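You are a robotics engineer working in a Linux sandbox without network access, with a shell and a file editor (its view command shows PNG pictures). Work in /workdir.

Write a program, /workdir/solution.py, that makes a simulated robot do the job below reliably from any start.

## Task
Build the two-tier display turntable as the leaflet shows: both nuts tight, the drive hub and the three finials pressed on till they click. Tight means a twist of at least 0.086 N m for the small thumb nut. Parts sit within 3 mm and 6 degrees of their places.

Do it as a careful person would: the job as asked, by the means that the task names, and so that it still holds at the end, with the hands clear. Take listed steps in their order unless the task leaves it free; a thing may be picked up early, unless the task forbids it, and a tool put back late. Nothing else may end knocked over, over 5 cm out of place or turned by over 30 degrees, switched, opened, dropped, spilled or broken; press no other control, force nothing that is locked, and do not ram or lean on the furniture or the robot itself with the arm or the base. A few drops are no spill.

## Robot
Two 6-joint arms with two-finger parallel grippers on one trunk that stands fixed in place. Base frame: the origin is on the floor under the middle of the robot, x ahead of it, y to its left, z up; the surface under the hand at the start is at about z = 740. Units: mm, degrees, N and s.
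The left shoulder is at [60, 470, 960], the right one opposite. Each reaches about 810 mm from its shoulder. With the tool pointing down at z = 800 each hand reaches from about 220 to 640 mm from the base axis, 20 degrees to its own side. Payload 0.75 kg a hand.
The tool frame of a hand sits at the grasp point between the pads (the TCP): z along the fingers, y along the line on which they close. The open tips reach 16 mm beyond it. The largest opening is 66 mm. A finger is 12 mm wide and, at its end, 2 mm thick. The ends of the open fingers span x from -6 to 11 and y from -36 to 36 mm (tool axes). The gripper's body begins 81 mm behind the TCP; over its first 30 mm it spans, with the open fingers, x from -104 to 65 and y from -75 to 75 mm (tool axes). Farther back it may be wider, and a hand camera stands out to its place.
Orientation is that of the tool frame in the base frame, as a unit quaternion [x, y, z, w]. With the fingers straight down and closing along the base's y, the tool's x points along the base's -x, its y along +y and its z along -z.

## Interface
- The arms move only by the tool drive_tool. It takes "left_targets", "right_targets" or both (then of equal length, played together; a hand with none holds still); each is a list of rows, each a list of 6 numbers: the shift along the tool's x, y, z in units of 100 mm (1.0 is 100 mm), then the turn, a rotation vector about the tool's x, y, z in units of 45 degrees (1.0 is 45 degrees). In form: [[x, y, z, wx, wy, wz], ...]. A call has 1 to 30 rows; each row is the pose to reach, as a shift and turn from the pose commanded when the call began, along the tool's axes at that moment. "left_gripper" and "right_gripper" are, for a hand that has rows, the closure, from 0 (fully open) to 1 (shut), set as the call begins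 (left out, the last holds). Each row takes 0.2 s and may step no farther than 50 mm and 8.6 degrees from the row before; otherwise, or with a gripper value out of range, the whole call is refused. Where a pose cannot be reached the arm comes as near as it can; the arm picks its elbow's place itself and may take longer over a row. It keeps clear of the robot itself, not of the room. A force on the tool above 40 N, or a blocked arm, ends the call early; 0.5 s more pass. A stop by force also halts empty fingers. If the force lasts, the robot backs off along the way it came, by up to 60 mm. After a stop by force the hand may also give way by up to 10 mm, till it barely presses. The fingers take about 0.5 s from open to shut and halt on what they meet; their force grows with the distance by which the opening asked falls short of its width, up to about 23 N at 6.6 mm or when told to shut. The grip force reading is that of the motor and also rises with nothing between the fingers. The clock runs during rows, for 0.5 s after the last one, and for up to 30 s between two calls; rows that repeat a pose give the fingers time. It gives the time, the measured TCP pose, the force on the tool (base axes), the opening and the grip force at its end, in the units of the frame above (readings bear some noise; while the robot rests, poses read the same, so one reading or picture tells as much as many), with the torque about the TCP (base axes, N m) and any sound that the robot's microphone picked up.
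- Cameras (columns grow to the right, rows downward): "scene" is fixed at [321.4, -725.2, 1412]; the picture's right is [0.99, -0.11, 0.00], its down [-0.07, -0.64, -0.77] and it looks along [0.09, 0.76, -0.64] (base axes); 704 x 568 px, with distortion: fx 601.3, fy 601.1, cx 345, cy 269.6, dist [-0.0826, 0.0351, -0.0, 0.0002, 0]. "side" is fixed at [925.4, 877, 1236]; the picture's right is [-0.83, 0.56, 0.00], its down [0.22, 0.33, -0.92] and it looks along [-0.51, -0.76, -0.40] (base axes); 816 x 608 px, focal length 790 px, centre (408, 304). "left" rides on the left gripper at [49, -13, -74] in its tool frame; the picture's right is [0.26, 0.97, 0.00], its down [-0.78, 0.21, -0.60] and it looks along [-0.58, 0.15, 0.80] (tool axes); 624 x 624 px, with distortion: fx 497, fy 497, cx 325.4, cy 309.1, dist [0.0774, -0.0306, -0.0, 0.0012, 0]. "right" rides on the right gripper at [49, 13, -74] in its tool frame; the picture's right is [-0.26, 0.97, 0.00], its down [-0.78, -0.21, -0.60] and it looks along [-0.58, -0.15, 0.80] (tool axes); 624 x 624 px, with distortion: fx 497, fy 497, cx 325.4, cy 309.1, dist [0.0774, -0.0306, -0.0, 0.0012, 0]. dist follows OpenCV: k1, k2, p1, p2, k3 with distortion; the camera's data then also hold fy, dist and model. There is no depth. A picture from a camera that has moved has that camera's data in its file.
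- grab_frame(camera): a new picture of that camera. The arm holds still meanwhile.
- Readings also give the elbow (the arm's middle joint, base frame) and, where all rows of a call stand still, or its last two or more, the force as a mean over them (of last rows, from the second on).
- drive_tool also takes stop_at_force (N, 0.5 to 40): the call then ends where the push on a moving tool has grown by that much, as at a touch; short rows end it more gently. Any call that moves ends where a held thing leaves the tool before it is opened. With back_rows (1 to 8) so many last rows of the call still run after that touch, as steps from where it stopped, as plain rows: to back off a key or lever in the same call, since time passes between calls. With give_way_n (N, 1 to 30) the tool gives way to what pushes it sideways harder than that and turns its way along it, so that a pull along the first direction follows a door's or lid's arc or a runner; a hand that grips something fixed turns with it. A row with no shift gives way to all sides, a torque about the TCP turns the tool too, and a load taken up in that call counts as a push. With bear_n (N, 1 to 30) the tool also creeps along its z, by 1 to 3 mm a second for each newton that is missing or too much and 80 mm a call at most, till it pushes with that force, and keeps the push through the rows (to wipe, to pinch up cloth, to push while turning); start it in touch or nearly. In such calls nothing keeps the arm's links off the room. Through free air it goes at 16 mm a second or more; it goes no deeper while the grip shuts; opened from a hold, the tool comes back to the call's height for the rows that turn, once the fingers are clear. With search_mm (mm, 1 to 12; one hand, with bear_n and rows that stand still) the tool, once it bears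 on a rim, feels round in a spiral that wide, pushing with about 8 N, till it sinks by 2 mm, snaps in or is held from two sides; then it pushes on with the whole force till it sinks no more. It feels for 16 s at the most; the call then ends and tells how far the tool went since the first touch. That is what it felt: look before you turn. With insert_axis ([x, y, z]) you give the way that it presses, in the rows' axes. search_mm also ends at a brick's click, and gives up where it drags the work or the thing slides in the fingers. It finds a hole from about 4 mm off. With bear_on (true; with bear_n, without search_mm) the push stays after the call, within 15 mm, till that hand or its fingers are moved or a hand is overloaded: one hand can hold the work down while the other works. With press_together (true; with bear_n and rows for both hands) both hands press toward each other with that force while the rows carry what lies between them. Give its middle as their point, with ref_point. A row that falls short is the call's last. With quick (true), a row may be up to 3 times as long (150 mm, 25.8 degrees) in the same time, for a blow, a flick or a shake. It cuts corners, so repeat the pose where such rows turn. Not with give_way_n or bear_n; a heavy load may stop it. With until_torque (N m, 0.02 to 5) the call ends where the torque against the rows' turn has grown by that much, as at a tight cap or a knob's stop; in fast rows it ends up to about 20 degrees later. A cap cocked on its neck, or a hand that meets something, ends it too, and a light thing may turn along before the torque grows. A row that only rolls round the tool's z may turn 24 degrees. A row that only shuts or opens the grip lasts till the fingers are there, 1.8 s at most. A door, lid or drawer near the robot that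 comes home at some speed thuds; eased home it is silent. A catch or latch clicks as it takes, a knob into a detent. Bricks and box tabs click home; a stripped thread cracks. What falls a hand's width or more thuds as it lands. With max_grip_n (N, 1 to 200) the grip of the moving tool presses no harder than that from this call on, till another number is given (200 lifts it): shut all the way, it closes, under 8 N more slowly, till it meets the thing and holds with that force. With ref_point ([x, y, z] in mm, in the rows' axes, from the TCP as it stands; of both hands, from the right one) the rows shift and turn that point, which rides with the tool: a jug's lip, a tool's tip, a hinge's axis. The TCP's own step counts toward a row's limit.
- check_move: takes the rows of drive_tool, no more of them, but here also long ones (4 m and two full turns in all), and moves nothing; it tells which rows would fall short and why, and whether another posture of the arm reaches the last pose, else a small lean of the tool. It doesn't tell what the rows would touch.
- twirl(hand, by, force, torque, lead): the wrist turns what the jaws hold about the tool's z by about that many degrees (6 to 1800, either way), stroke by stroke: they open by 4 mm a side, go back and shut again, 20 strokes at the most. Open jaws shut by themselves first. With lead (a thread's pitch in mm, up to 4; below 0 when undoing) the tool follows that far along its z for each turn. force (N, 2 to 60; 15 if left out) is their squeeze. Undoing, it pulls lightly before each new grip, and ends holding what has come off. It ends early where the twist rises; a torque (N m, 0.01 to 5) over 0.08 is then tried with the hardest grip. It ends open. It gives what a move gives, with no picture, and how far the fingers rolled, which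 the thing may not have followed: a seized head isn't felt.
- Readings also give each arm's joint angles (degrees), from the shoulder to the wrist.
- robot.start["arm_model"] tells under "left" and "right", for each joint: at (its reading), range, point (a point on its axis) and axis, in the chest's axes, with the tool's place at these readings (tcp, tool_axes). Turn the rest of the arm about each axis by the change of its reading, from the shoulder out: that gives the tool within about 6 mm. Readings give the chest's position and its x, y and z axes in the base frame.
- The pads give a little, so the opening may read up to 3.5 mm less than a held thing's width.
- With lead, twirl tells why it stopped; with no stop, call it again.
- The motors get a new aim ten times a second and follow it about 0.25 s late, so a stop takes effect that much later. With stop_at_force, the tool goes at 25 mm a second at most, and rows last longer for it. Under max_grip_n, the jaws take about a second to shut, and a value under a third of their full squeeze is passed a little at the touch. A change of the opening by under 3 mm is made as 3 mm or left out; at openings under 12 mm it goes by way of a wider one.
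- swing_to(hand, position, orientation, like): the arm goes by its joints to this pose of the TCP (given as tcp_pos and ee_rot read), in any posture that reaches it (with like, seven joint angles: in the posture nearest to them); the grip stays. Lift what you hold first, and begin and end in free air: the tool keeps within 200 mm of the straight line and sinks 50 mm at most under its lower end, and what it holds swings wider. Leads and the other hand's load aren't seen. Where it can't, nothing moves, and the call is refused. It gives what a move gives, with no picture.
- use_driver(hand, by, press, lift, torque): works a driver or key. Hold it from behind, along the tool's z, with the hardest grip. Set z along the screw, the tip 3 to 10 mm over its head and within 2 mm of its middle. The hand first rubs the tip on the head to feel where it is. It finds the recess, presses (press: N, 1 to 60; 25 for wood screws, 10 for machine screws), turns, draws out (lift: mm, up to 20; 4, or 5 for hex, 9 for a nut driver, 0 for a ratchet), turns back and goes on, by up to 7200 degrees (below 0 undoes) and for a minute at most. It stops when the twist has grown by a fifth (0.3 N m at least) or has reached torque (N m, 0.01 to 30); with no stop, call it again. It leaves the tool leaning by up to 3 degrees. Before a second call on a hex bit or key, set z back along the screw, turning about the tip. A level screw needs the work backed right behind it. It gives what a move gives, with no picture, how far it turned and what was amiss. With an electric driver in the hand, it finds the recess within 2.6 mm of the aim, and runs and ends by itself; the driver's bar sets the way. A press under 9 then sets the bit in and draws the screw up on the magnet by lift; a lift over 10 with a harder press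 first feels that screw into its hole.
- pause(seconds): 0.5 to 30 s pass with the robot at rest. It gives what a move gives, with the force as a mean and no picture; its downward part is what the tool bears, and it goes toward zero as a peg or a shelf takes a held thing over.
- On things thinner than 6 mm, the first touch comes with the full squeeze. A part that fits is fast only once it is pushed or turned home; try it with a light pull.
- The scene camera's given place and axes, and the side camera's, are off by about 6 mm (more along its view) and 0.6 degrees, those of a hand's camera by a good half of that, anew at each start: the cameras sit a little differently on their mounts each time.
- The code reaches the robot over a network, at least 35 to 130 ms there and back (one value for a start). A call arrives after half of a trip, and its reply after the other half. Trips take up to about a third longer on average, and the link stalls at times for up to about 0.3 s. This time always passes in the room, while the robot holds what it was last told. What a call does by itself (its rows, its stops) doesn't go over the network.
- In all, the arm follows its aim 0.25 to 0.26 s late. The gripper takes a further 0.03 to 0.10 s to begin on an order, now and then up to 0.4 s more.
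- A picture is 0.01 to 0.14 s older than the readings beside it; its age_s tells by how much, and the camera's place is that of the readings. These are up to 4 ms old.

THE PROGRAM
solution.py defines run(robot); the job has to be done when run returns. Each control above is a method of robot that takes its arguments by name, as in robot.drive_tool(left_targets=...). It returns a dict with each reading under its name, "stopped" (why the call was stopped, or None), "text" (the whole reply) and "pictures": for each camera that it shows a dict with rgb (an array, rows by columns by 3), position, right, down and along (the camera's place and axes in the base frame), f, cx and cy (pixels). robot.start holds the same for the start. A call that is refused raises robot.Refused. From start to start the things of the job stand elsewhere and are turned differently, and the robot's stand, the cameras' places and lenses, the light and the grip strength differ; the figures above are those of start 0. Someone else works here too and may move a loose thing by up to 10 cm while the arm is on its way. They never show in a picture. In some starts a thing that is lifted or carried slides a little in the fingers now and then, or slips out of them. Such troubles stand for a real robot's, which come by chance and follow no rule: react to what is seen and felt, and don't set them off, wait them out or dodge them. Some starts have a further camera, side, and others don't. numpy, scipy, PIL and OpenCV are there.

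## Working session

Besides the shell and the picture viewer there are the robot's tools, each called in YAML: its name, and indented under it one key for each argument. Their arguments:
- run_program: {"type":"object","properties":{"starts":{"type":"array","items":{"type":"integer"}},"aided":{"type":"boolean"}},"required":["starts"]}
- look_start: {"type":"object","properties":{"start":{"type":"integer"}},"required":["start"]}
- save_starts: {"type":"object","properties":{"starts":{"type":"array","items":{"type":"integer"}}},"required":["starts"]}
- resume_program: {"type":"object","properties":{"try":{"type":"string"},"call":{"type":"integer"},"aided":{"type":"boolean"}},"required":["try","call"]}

Start 0 reads:
t: 0.0
left_tcp_pos: [276.2, 88.3, 1068.7]
left_ee_rot: [0.0, 1.0, 0.006, -0.003]
left_contact_force: [-0.5, -0.6, -1.0]
left_wrist_torque: [0.02, -0.02, 0.01]
left_grip_width: 66.1
left_grip_force: 0.1
left_joint angles: [60.5, 16.9, 0.0, 65.6, 0.0, 98.3, 60.4]
left_elbow: [131.0, 345.0, 1230.0]
right_tcp_pos: [312.7, -167.3, 1052.9]
right_ee_rot: [-0.001, 1.0, -0.005, -0.004]
right_contact_force: [-0.3, 0.9, 0.7]
right_wrist_torque: [-0.01, -0.01, 0.01]
right_grip_width: 66.1
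right_grip_force: 0.0
right_joint angles: [50.2, 7.2, 0.0, 82.3, 0.0, 91.3, 50.0]
right_elbow: [122.1, -396.1, 1250.1]
chest position: [-0.2, -0.2, 960.1]
chest axes: [[1.0, 0.0004, 0.0], [-0.0004, 1.0, 0.0], [0.0, 0.0, 1.0]]
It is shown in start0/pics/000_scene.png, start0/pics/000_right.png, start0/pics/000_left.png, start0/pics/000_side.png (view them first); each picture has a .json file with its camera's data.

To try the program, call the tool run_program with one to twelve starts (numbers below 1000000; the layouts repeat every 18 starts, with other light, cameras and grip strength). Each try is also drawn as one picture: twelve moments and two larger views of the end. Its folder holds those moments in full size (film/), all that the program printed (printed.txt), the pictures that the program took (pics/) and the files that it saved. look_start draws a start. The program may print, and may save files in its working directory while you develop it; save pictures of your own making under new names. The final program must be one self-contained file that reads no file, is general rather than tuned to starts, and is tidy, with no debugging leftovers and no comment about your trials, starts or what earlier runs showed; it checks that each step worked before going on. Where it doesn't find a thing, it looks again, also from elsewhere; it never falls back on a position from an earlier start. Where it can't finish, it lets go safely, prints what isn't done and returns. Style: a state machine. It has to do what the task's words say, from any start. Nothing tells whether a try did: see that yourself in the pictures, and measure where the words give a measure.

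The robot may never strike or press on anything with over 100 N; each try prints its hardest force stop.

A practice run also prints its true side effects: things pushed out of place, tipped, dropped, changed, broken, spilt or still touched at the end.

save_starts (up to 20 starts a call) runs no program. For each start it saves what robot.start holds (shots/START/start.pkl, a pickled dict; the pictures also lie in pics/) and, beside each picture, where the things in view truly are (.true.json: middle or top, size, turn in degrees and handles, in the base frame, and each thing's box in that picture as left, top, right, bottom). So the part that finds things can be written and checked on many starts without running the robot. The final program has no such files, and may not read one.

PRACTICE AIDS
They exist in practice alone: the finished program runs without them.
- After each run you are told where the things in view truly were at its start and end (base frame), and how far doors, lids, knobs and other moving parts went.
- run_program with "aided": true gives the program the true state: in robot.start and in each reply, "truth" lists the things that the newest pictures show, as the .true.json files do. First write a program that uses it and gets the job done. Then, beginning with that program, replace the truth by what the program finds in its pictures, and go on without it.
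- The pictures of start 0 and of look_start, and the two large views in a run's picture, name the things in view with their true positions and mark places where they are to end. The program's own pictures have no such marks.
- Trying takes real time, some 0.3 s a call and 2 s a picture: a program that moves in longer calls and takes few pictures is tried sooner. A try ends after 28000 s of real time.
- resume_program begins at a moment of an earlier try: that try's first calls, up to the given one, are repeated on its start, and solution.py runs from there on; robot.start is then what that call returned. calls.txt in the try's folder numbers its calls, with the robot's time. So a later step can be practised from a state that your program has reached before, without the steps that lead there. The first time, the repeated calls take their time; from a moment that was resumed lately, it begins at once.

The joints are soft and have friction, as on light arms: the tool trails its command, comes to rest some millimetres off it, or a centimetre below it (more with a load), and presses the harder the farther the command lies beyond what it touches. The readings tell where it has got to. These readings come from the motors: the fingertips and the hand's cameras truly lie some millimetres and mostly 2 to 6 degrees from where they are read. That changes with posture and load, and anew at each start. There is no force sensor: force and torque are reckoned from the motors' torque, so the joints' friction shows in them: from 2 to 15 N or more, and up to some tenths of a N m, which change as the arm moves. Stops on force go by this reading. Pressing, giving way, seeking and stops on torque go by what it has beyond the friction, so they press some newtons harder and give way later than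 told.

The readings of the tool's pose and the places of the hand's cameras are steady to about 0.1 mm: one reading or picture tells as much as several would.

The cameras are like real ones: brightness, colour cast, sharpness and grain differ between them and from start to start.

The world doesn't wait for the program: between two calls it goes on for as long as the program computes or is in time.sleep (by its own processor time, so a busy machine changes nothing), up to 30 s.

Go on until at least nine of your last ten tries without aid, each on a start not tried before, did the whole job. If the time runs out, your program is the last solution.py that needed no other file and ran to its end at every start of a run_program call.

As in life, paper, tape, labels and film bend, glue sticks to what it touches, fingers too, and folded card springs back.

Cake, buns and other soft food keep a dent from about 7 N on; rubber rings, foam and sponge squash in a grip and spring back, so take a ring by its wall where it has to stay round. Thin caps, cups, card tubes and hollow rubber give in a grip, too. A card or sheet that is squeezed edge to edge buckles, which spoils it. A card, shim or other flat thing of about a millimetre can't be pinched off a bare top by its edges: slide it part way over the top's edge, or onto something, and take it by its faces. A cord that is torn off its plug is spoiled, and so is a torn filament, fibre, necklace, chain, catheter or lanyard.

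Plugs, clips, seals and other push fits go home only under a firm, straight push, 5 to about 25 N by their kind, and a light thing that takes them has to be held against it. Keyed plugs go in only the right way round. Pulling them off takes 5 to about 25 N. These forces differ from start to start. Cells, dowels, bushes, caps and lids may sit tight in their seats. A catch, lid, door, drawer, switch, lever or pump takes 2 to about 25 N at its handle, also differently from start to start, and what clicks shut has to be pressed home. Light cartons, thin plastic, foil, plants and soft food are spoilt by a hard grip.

```bash
cd /workdir; ls -laR . | head -60; nproc; free -g; python3 -V; pip list 2>/dev/null
```

```text
.:
total 16
drwxr-xr-x  4 agent agent 4096 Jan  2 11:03 .
drwxr-xr-x 22 root  root  4096 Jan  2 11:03 ..
drwxr-xr-x  2 agent agent 4096 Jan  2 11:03 pics
drwxr-xr-x  3 agent agent 4096 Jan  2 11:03 start0

./pics:
total 8
drwxr-xr-x 2 agent agent 4096 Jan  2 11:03 .
drwxr-xr-x 4 agent agent 4096 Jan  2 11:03 ..

./start0:
total 12
drwxr-xr-x 3 agent agent 4096 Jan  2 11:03 .
drwxr-xr-x 4 agent agent 4096 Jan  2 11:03 ..
drwxr-xr-x 2 agent agent 4096 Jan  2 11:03 pics

./start0/pics:
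total 2248
drwxr-xr-x 2 agent agent   4096 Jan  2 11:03 .
drwxr-xr-x 3 agent agent   4096 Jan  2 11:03 ..
-rw-r--r-- 1 agent agent    270 Jan  1  1970 000_left.json
-rw-r--r-- 1 agent agent 477823 Jan  1  1970 000_left.png
-rw-r--r-- 1 agent agent    273 Jan  1  1970 000_right.json
-rw-r--r-- 1 agent agent 499239 Jan  1  1970 000_right.png
-rw-r--r-- 1 agent agent    272 Jan  1  1970 000_scene.json
-rw-r--r-- 1 agent agent 579811 Jan  1  1970 000_scene.png
-rw-r--r-- 1 agent agent    195 Jan  1  1970 000_side.json
-rw-r--r-- 1 agent agent 713631 Jan  1  1970 000_side.png
2
               total        used        free      shared  buff/cache   available
Mem:               3           0           3           0           0           3
Swap:              0           0           0
Python 3.13.15
```

View /workdir/start0/pics/000_scene.png

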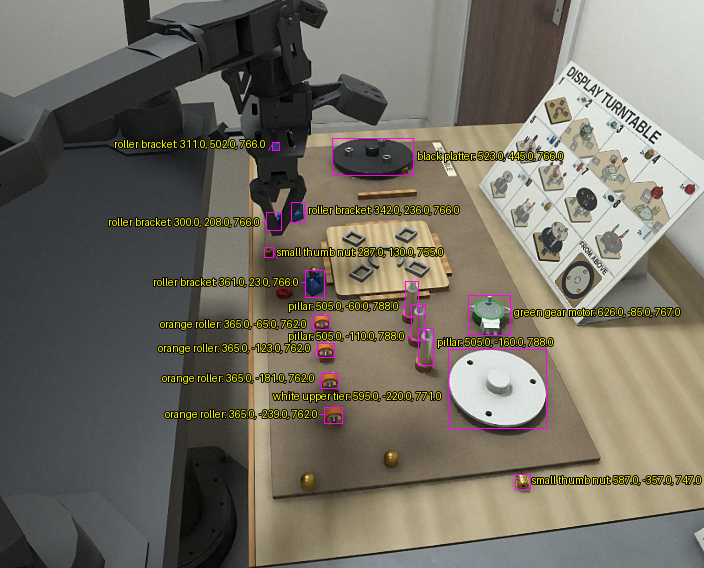

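View /workdir/start0/pics/000_right.png

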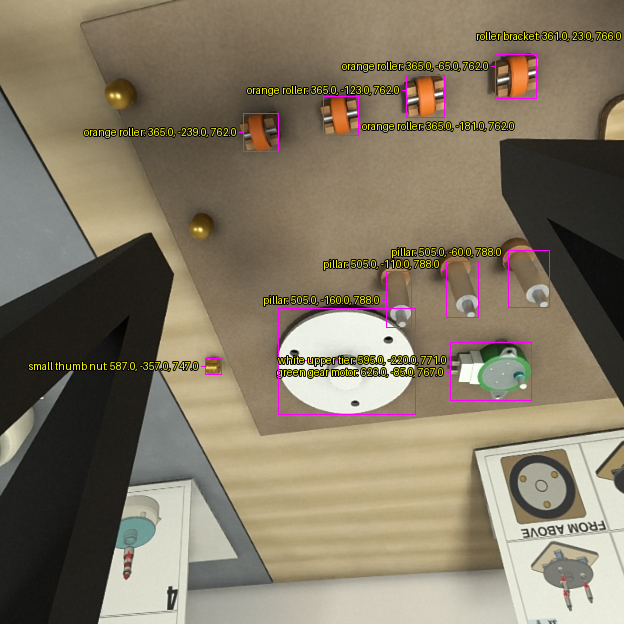

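View /workdir/start0/pics/000_left.png

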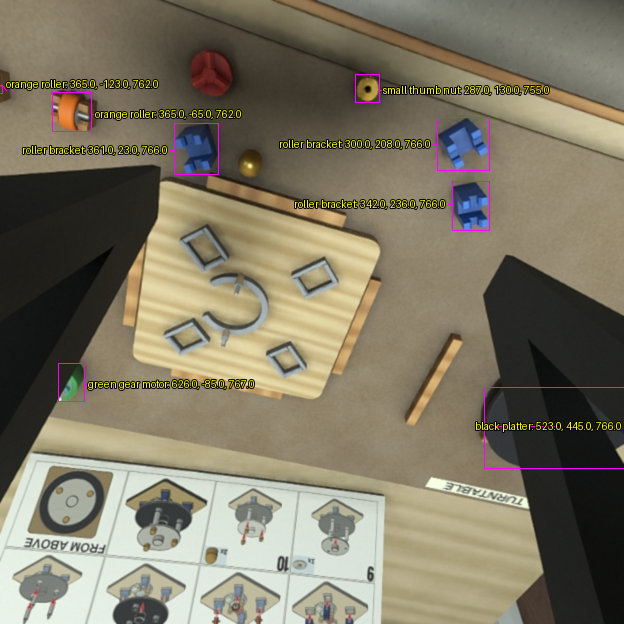

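View /workdir/start0/pics/000_side.png

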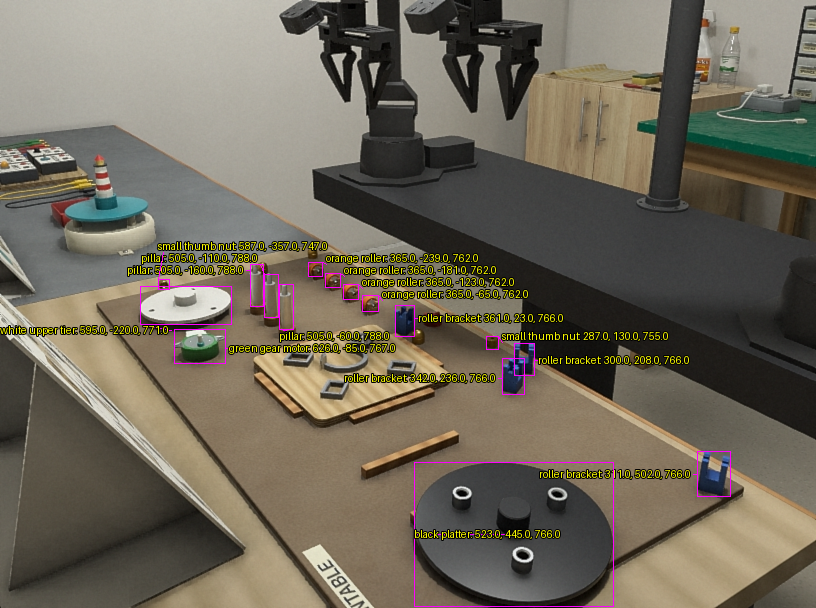

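save_starts:
  starts: [0,1,2,3,4,5,6,7,8,9,10,11,12,13,14,15,16,17]

```text
shots/0: start.pkl, pics/000_scene.true.json, pics/000_right.true.json, pics/000_left.true.json, pics/000_side.true.json
shots/1: start.pkl, pics/000_scene.true.json, pics/000_right.true.json, pics/000_left.true.json, pics/000_side.true.json
shots/2: start.pkl, pics/000_scene.true.json, pics/000_right.true.json, pics/000_left.true.json, pics/000_side.true.json
shots/3: start.pkl, pics/000_scene.true.json, pics/000_right.true.json, pics/000_left.true.json, pics/000_side.true.json
shots/4: start.pkl, pics/000_scene.true.json, pics/000_right.true.json, pics/000_left.true.json, pics/000_side.true.json
shots/5: start.pkl, pics/000_scene.true.json, pics/000_right.true.json, pics/000_left.true.json, pics/000_side.true.json
shots/6: start.pkl, pics/000_scene.true.json, pics/000_right.true.json, pics/000_left.true.json, pics/000_side.true.json
shots/7: start.pkl, pics/000_scene.true.json, pics/000_right.true.json, pics/000_left.true.json, pics/000_side.true.json
shots/8: start.pkl, pics/000_scene.true.json, pics/000_right.true.json, pics/000_left.true.json, pics/000_side.true.json
shots/9: start.pkl, pics/000_scene.true.json, pics/000_right.true.json, pics/000_left.true.json, pics/000_side.true.json
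shots/10: start.pkl, pics/000_scene.true.json, pics/000_right.true.json, pics/000_left.true.json, pics/000_side.true.json
shots/11: start.pkl, pics/000_scene.true.json, pics/000_right.true.json, pics/000_left.true.json, pics/000_side.true.json
shots/12: start.pkl, pics/000_scene.true.json, pics/000_right.true.json, pics/000_left.true.json, pics/000_side.true.json
shots/13: start.pkl, pics/000_scene.true.json, pics/000_right.true.json, pics/000_left.true.json, pics/000_side.true.json
shots/14: start.pkl, pics/000_scene.true.json, pics/000_right.true.json, pics/000_left.true.json, pics/000_side.true.json
shots/15: start.pkl, pics/000_scene.true.json, pics/000_right.true.json, pics/000_left.true.json, pics/000_side.true.json
shots/16: start.pkl, pics/000_scene.true.json, pics/000_right.true.json, pics/000_left.true.json, pics/000_side.true.json
shots/17: start.pkl, pics/000_scene.true.json, pics/000_right.true.json, pics/000_left.true.json, pics/000_side.true.json
```

```bash
cd /workdir; cat start0/pics/*.json; python3 -c "
import numpy, scipy, cv2, PIL
print(numpy.__version__, scipy.__version__, cv2.__version__, PIL.__version__)
"; python3 -c "import matplotlib" ; python3 -c "import torch"; python3 -c "import sklearn"; which gcc g++ cc
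```

```text
{"position": [227.9, 74.6, 1142.2], "right": [-0.2559, 0.9666, 0.0143], "down": [0.7793, 0.1975, 0.5948], "along": [0.572, 0.1634, -0.8038], "f": 497.0, "cx": 325.4, "cy": 309.1, "fy": 497.0, "dist": [0.0774, -0.0306, -0.0, 0.0012, 0], "model": "radial", "age_s": 0.022}{"position": [264.6, -153.1, 1126.5], "right": [0.2538, 0.9672, -0.0113], "down": [0.781, -0.198, 0.5923], "along": [0.5706, -0.1592, -0.8057], "f": 497.0, "cx": 325.4, "cy": 309.1, "fy": 497.0, "dist": [0.0774, -0.0306, -0.0, 0.0012, 0], "model": "radial", "age_s": 0.016}{"position": [321.4, -725.2, 1412.0], "right": [0.9938, -0.1109, 0.0], "down": [-0.071, -0.6361, -0.7683], "along": [0.0852, 0.7636, -0.6401], "f": 601.3, "cx": 345.0, "cy": 269.6, "fy": 601.1, "dist": [-0.0826, 0.0351, -0.0, 0.0002, 0], "model": "radial", "age_s": 0.032}{"position": [925.4, 877.0, 1236.0], "right": [-0.8312, 0.556, 0.0], "down": [0.2228, 0.3331, -0.9162], "along": [-0.5094, -0.7615, -0.4008], "f": 789.5, "cx": 408.0, "cy": 304.0, "age_s": 0.029}2.3.5 1.16.1 4.12.0 12.3.0Traceback (most recent call last):
  File "<string>", line 1, in <module>
    import matplotlib
ModuleNotFoundError: No module named 'matplotlib'
Traceback (most recent call last):
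  File "<string>", line 1, in <module>
    import torch
ModuleNotFoundError: No module named 'torch'
Traceback (most recent call last):
  File "<string>", line 1, in <module>
    import sklearn
ModuleNotFoundError: No module named 'sklearn'
which: no gcc in (/usr/local/sbin:/usr/local/bin:/usr/sbin:/usr/bin:/sbin:/bin)
which: no g++ in (/usr/local/sbin:/usr/local/bin:/usr/sbin:/usr/bin:/sbin:/bin)
which: no cc in (/usr/local/sbin:/usr/local/bin:/usr/sbin:/usr/bin:/sbin:/bin)
```

```bash
cd /workdir; ls -R shots/0; cat shots/0/pics/000_scene.true.json; echo; cat shots/0/pics/000_left.true.json; python3 -c "
import pickle
s=pickle.load(open('shots/0/start.pkl','rb'))
for k,v in s.items():
    if k=='pictures':
        for c,p in v.items():
            print(c,{a:(b if a!='rgb' else b.shape) for a,b in p.items()})
    else: print(k,':',v)
"
```

```text
shots/0:
pics
start.pkl

shots/0/pics:
000_left.json
000_left.png
000_left.true.json
000_right.json
000_right.png
000_right.true.json
000_scene.json
000_scene.png
000_scene.true.json
000_side.json
000_side.png
000_side.true.json
{"time_s": 0.0, "things": [{"name": "green gear motor", "centre": [626.0, -85.0, 767.0], "size": [72.0, 66.0, 36.0], "yaw": -101.0, "tilt": 0, "foot_top_z": [749.0, 785.0], "box": [468, 295, 510, 335]}, {"name": "roller bracket", "centre": [300.0, 208.0, 766.0], "size": [24.0, 18.0, 35.0], "yaw": 138.0, "tilt": 0, "foot_top_z": [749.0, 784.0], "box": [266, 212, 281, 230]}, {"name": "orange roller", "centre": [365.0, -65.0, 762.0], "size": [24.0, 24.0, 24.0], "yaw": -179.0, "tilt": 90, "foot_top_z": [750.0, 774.0], "box": [313, 315, 329, 329]}, {"name": "roller bracket", "centre": [361.0, 23.0, 766.0], "size": [24.0, 18.0, 35.0], "yaw": 29.0, "tilt": 0, "foot_top_z": [749.0, 784.0], "box": [305, 270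, 324, 297]}, {"name": "orange roller", "centre": [365.0, -123.0, 762.0], "size": [24.0, 24.0, 24.0], "yaw": -179.0, "tilt": 90, "foot_top_z": [750.0, 774.0], "box": [317, 343, 334, 357]}, {"name": "roller bracket", "centre": [311.0, 502.0, 766.0], "size": [24.0, 18.0, 35.0], "yaw": 119.0, "tilt": 0, "foot_top_z": [749.0, 784.0], "box": [272, 142, 279, 150]}, {"name": "orange roller", "centre": [365.0, -181.0, 762.0], "size": [24.0, 24.0, 24.0], "yaw": -179.0, "tilt": 90, "foot_top_z": [750.0, 774.0], "box": [321, 373, 338, 388]}, {"name": "roller bracket", "centre": [342.0, 236.0, 766.0], "size": [24.0, 18.0, 35.0], "yaw": 29.0, "tilt": 0, "foot_top_z": [749.0, 784.0], "box": [291, 202, 304, 222]}, {"name": "orange roller", "centre": [365.0, -239.0, 762.0], "size": [24.0, 24.0, 24.0], "yaw": -179.0, "tilt": 90, "foot_top_z": [750.0, 774.0], "box": [324, 407, 342, 423]}, {"name": "black platter", "centre": [523.0, 445.0, 766.0], "size": [180.0, 179.0, 32.0], "yaw": -32.0, "tilt": 4, "foot_top_z": [741.0, 792.0], "box": [332, 138, 413, 175]}, {"name": "pillar", "centre": [505.0, -60.0, 788.0], "size": [16.0, 16.0, 78.0], "yaw": -90.0, "tilt": 0, "foot_top_z": [749.0, 827.0], "box": [405, 281, 418, 316]}, {"name": "pillar", "centre": [505.0, -110.0, 788.0], "size": [16.0, 16.0, 78.0], "yaw": -90.0, "tilt": 0, "foot_top_z": [749.0, 827.0], "box": [411, 304, 425, 340]}, {"name": "pillar", "centre": [505.0, -160.0, 788.0], "size": [16.0, 16.0, 78.0], "yaw": -90.0, "tilt": 0, "foot_top_z": [749.0, 827.0], "box": [418, 328, 433, 365]}, {"name": "white upper tier", "centre": [595.0, -220.0, 771.0], "size": [132.0, 132.0, 21.0], "yaw": -90.0, "tilt": 0, "foot_top_z": [761.0, 782.0], "box": [448, 349, 546, 428]}, {"name": "small thumb nut", "centre": [287.0, 130.0, 755.0], "size":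 [15.0, 15.0, 12.0], "yaw": 142.0, "tilt": 0, "foot_top_z": [749.0, 761.0], "box": [264, 247, 273, 257]}, {"name": "small thumb nut", "centre": [587.0, -357.0, 747.0], "size": [15.0, 15.0, 12.0], "yaw": 173.0, "tilt": 90, "foot_top_z": [738.0, 757.0], "box": [515, 474, 530, 489]}]}
{"time_s": 0.0, "things": [{"name": "green gear motor", "centre": [626.0, -85.0, 767.0], "size": [72.0, 66.0, 36.0], "yaw": -101.0, "tilt": 0, "foot_top_z": [749.0, 785.0], "box": [58, 363, 84, 401]}, {"name": "roller bracket", "centre": [300.0, 208.0, 766.0], "size": [24.0, 18.0, 35.0], "yaw": 138.0, "tilt": 0, "foot_top_z": [749.0, 784.0], "box": [437, 117, 489, 170]}, {"name": "orange roller", "centre": [365.0, -65.0, 762.0], "size": [24.0, 24.0, 24.0], "yaw": -179.0, "tilt": 90, "foot_top_z": [750.0, 774.0], "box": [52, 92, 91, 131]}, {"name": "roller bracket", "centre": [361.0, 23.0, 766.0], "size": [24.0, 18.0, 35.0], "yaw": 29.0, "tilt": 0, "foot_top_z": [749.0, 784.0], "box": [174, 123, 218, 174]}, {"name": "orange roller", "centre": [365.0, -123.0, 762.0], "size": [24.0, 24.0, 24.0], "yaw": -179.0, "tilt": 90, "foot_top_z": [750.0, 774.0], "box": [-4, 85, 2, 93]}, {"name": "roller bracket", "centre": [311.0, 502.0, 766.0], "size": [24.0, 18.0, 35.0], "yaw": 119.0, "tilt": 0, "foot_top_z": [749.0, 784.0]}, {"name": "orange roller", "centre": [365.0, -181.0, 762.0], "size": [24.0, 24.0, 24.0], "yaw": -179.0, "tilt": 90, "foot_top_z": [750.0, 774.0]}, {"name": "roller bracket", "centre": [342.0, 236.0, 766.0], "size": [24.0, 18.0, 35.0], "yaw": 29.0, "tilt": 0, "foot_top_z": [749.0, 784.0], "box": [452, 181, 489, 230]}, {"name": "orange roller", "centre": [365.0, -239.0, 762.0], "size": [24.0, 24.0, 24.0], "yaw": -179.0, "tilt": 90, "foot_top_z": [750.0, 774.0]}, {"name": "black platter",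 "centre": [523.0, 445.0, 766.0], "size": [180.0, 179.0, 32.0], "yaw": -32.0, "tilt": 4, "foot_top_z": [741.0, 792.0], "box": [484, 387, 630, 468]}, {"name": "pillar", "centre": [505.0, -60.0, 788.0], "size": [16.0, 16.0, 78.0], "yaw": -90.0, "tilt": 0, "foot_top_z": [749.0, 827.0]}, {"name": "pillar", "centre": [505.0, -110.0, 788.0], "size": [16.0, 16.0, 78.0], "yaw": -90.0, "tilt": 0, "foot_top_z": [749.0, 827.0]}, {"name": "pillar", "centre": [505.0, -160.0, 788.0], "size": [16.0, 16.0, 78.0], "yaw": -90.0, "tilt": 0, "foot_top_z": [749.0, 827.0]}, {"name": "white upper tier", "centre": [595.0, -220.0, 771.0], "size": [132.0, 132.0, 21.0], "yaw": -90.0, "tilt": 0, "foot_top_z": [761.0, 782.0]}, {"name": "small thumb nut", "centre": [287.0, 130.0, 755.0], "size": [15.0, 15.0, 12.0], "yaw": 142.0, "tilt": 0, "foot_top_z": [749.0, 761.0], "box": [355, 74, 379, 102]}, {"name": "small thumb nut", "centre": [587.0, -357.0, 747.0], "size": [15.0, 15.0, 12.0], "yaw": 173.0, "tilt": 90, "foot_top_z": [738.0, 757.0]}]}stopped : None
text : t: 0.0
left_tcp_pos: [276.2, 88.3, 1068.7]
left_ee_rot: [0.0, 1.0, 0.006, -0.003]
left_contact_force: [-0.5, -0.6, -1.0]
left_wrist_torque: [0.02, -0.02, 0.01]
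left_grip_width: 66.1
left_grip_force: 0.1
left_joint angles: [60.5, 16.9, 0.0, 65.6, 0.0, 98.3, 60.4]
left_elbow: [131.0, 345.0, 1230.0]
right_tcp_pos: [312.7, -167.3, 1052.9]
right_ee_rot: [-0.001, 1.0, -0.005, -0.004]
right_contact_force: [-0.3, 0.9, 0.7]
right_wrist_torque: [-0.01, -0.01, 0.01]
right_grip_width: 66.1
right_grip_force: 0.0
right_joint angles: [50.2, 7.2, 0.0, 82.3, 0.0, 91.3, 50.0]
right_elbow: [122.1, -396.1, 1250.1]
chest position: [-0.2, -0.2, 960.1]
chest axes: [[1.0, 0.0004, 0.0], [-0.0004, 1.0, 0.0], [0.0, 0.0, 1.0]]
t : 0.0
left_tcp_pos : [276.2, 88.3, 1068.7]
left_ee_rot : [0.0, 1.0, 0.006, -0.003]
left_contact_force : [-0.5, -0.6, -1.0]
left_wrist_torque : [0.02, -0.02, 0.01]
left_grip_width : 66.1
left_grip_force : 0.1
left_joint angles : [60.5, 16.9, 0.0, 65.6, 0.0, 98.3, 60.4]
left_elbow : [131.0, 345.0, 1230.0]
right_tcp_pos : [312.7, -167.3, 1052.9]
right_ee_rot : [-0.001, 1.0, -0.005, -0.004]
right_contact_force : [-0.3, 0.9, 0.7]
right_wrist_torque : [-0.01, -0.01, 0.01]
right_grip_width : 66.1
right_grip_force : 0.0
right_joint angles : [50.2, 7.2, 0.0, 82.3, 0.0, 91.3, 50.0]
right_elbow : [122.1, -396.1, 1250.1]
chest position : [-0.2, -0.2, 960.1]
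chest axes : [[1.0, 0.0004, 0.0], [-0.0004, 1.0, 0.0], [0.0, 0.0, 1.0]]
scene {'position': array([ 321.4, -725.2, 1412. ]), 'right': array([ 0.9938, -0.1109,  0.    ]), 'down': array([-0.071 , -0.6361, -0.7683]), 'along': array([ 0.0852,  0.7636, -0.6401]), 'f': 601.3, 'cx': 345.0, 'cy': 269.6, 'fy': 601.1, 'dist': array([-0.0826,  0.0351, -0.    ,  0.0002,  0.    ]), 'model': 'radial', 'age_s': 0.032, 'rgb': (568, 704, 3)}
right {'position': array([ 264.6, -153.1, 1126.5]), 'right': array([ 0.2538,  0.9672, -0.0113]), 'down': array([ 0.781 , -0.198 ,  0.5923]), 'along': array([ 0.5706, -0.1592, -0.8057]), 'f': 497.0, 'cx': 325.4, 'cy': 309.1, 'fy': 497.0, 'dist': array([ 0.0774, -0.0306, -0.    ,  0.0012,  0.    ]), 'model': 'radial', 'age_s': 0.016, 'rgb': (624, 624, 3)}
left {'position': array([ 227.9,   74.6, 1142.2]), 'right': array([-0.2559,  0.9666,  0.0143]), 'down': array([0.7793, 0.1975, 0.5948]), 'along': array([ 0.572 ,  0.1634, -0.8038]), 'f': 497.0, 'cx': 325.4, 'cy': 309.1, 'fy': 497.0, 'dist': array([ 0.0774, -0.0306, -0.    ,  0.0012,  0.    ]), 'model': 'radial', 'age_s': 0.022, 'rgb': (624, 624, 3)}
side {'position': array([ 925.4,  877. , 1236. ]), 'right': array([-0.8312,  0.556 ,  0.    ]), 'down': array([ 0.2228,  0.3331, -0.9162]), 'along': array([-0.5094, -0.7615, -0.4008]), 'f': 789.5, 'cx': 408.0, 'cy': 304.0, 'age_s': 0.029, 'rgb': (608, 816, 3)}
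arm_model : {'left': {'at': [60.46, 16.92, 0.0, 65.61, 0.04, 98.31, 60.4], 'range': [[-175.0, 175.0], [-104.0, 70.0], [0.0, 0.0], [2.0, 178.0], [-175.0, 175.0], [-105.0, 126.0], [-175.0, 175.0]], 'point': [[60.0, 470.0, -48.1], [60.0, 470.0, 0.0], [60.0, 470.0, 0.0], [131.1, 344.5, 269.7], [228.9, 172.0, 295.7], [277.8, 85.7, 308.7], [277.0, 87.0, 204.0]], 'axis': [[0.0, 0.0, -1.0], [0.87, 0.4931, 0.0], [0.0, 0.0, 0.0], [0.87, 0.4931, 0.0], [-0.4889, 0.8626, -0.1301], [0.87, 0.493, -0.0007], [0.0079, -0.0124, 0.9999]], 'slides': [False, False, False, False, False, False, False], 'tcp': [276.3, 88.2, 109.0], 'tool_axes': [[-1.0, 0.0002, 0.0071], [0.0003, 0.9999, 0.0124], [-0.0071, 0.0124, -0.9999]]}, 'right': {'at': [50.16, 7.24, 0.0, 82.28, 0.04, 91.31, 50.01], 'range': [[-175.0, 175.0], [-104.0, 70.0], [0.0, 0.0], [2.0, 178.0], [-175.0, 175.0], [-105.0, 126.0], [-175.0, 175.0]], 'point': [[60.0, -470.0, -48.0], [60.0, -470.0, 0.0], [60.0, -470.0, 0.0], [122.1, -395.6, 290.1], [250.2, -242.1, 291.8], [314.3, -165.3, 292.6], [313.2, -166.4, 187.9]], 'axis': [[0.0, 0.0, 1.0], [-0.7678, 0.6407, 0.0], [0.0, 0.0, 0.0], [-0.7678, 0.6407, 0.0], [0.6407, 0.7678, 0.0085], [-0.7678, 0.6407, 0.0007], [-0.0098, -0.0106, -0.9999]], 'slides': [False, False, False, False, False, False, False], 'tcp': [312.4, -167.4, 92.9], 'tool_axes': [[-1.0, -0.0018, 0.009], [-0.0019, 0.9999, -0.0106], [-0.009, -0.0106, -0.9999]]}}
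```

```bash
cd /workdir; mkdir -p dev/v; cat > dev/mont.py <<'E'
import sys,cv2,numpy as np
def mont(ims,cols,out,scale=1):
    h=max(i.shape[0] for i in ims);w=max(i.shape[1] for i in ims)
    rows=(len(ims)+cols-1)//cols
    M=np.zeros((rows*h,cols*w,3),np.uint8)
    for k,i in enumerate(ims):
        r,c=divmod(k,cols);M[r*h:r*h+i.shape[0],c*w:c*w+i.shape[1]]=i
    if scale!=1: M=cv2.resize(M,None,fx=scale,fy=scale,interpolation=cv2.INTER_AREA if scale<1 else cv2.INTER_CUBIC)
    cv2.imwrite(out,M)
if __name__=='__main__':
    out=sys.argv[1];cols=int(sys.argv[2]);sc=float(sys.argv[3])
    ims=[]
    for f in sys.argv[4:]:
        i=cv2.imread(f);cv2.putText(i,f[-28:],(3,14),0,0.5,(0,255,255),1);ims.append(i)
    mont(ims,cols,out,sc)
E
python3 dev/mont.py dev/v/a.png 3 1 shots/{0,1,2,3,4,5}/pics/000_scene.png; python3 dev/mont.py dev/v/b.png 3 1 shots/{6,7,8,9,10,11}/pics/000_scene.png;  python3 dev/mont.py dev/v/c.png 3 1 shots/{12,13,14,15,16,17}/pics/000_scene.png
python3 -c "
import cv2
i=cv2.imread('shots/0/pics/000_scene.png')
cv2.imwrite('dev/v/leaf.png',cv2.resize(i[50:335,470:704],None,fx=4,fy=4,interpolation=cv2.INTER_CUBIC))"
```

```text
(no output)
```

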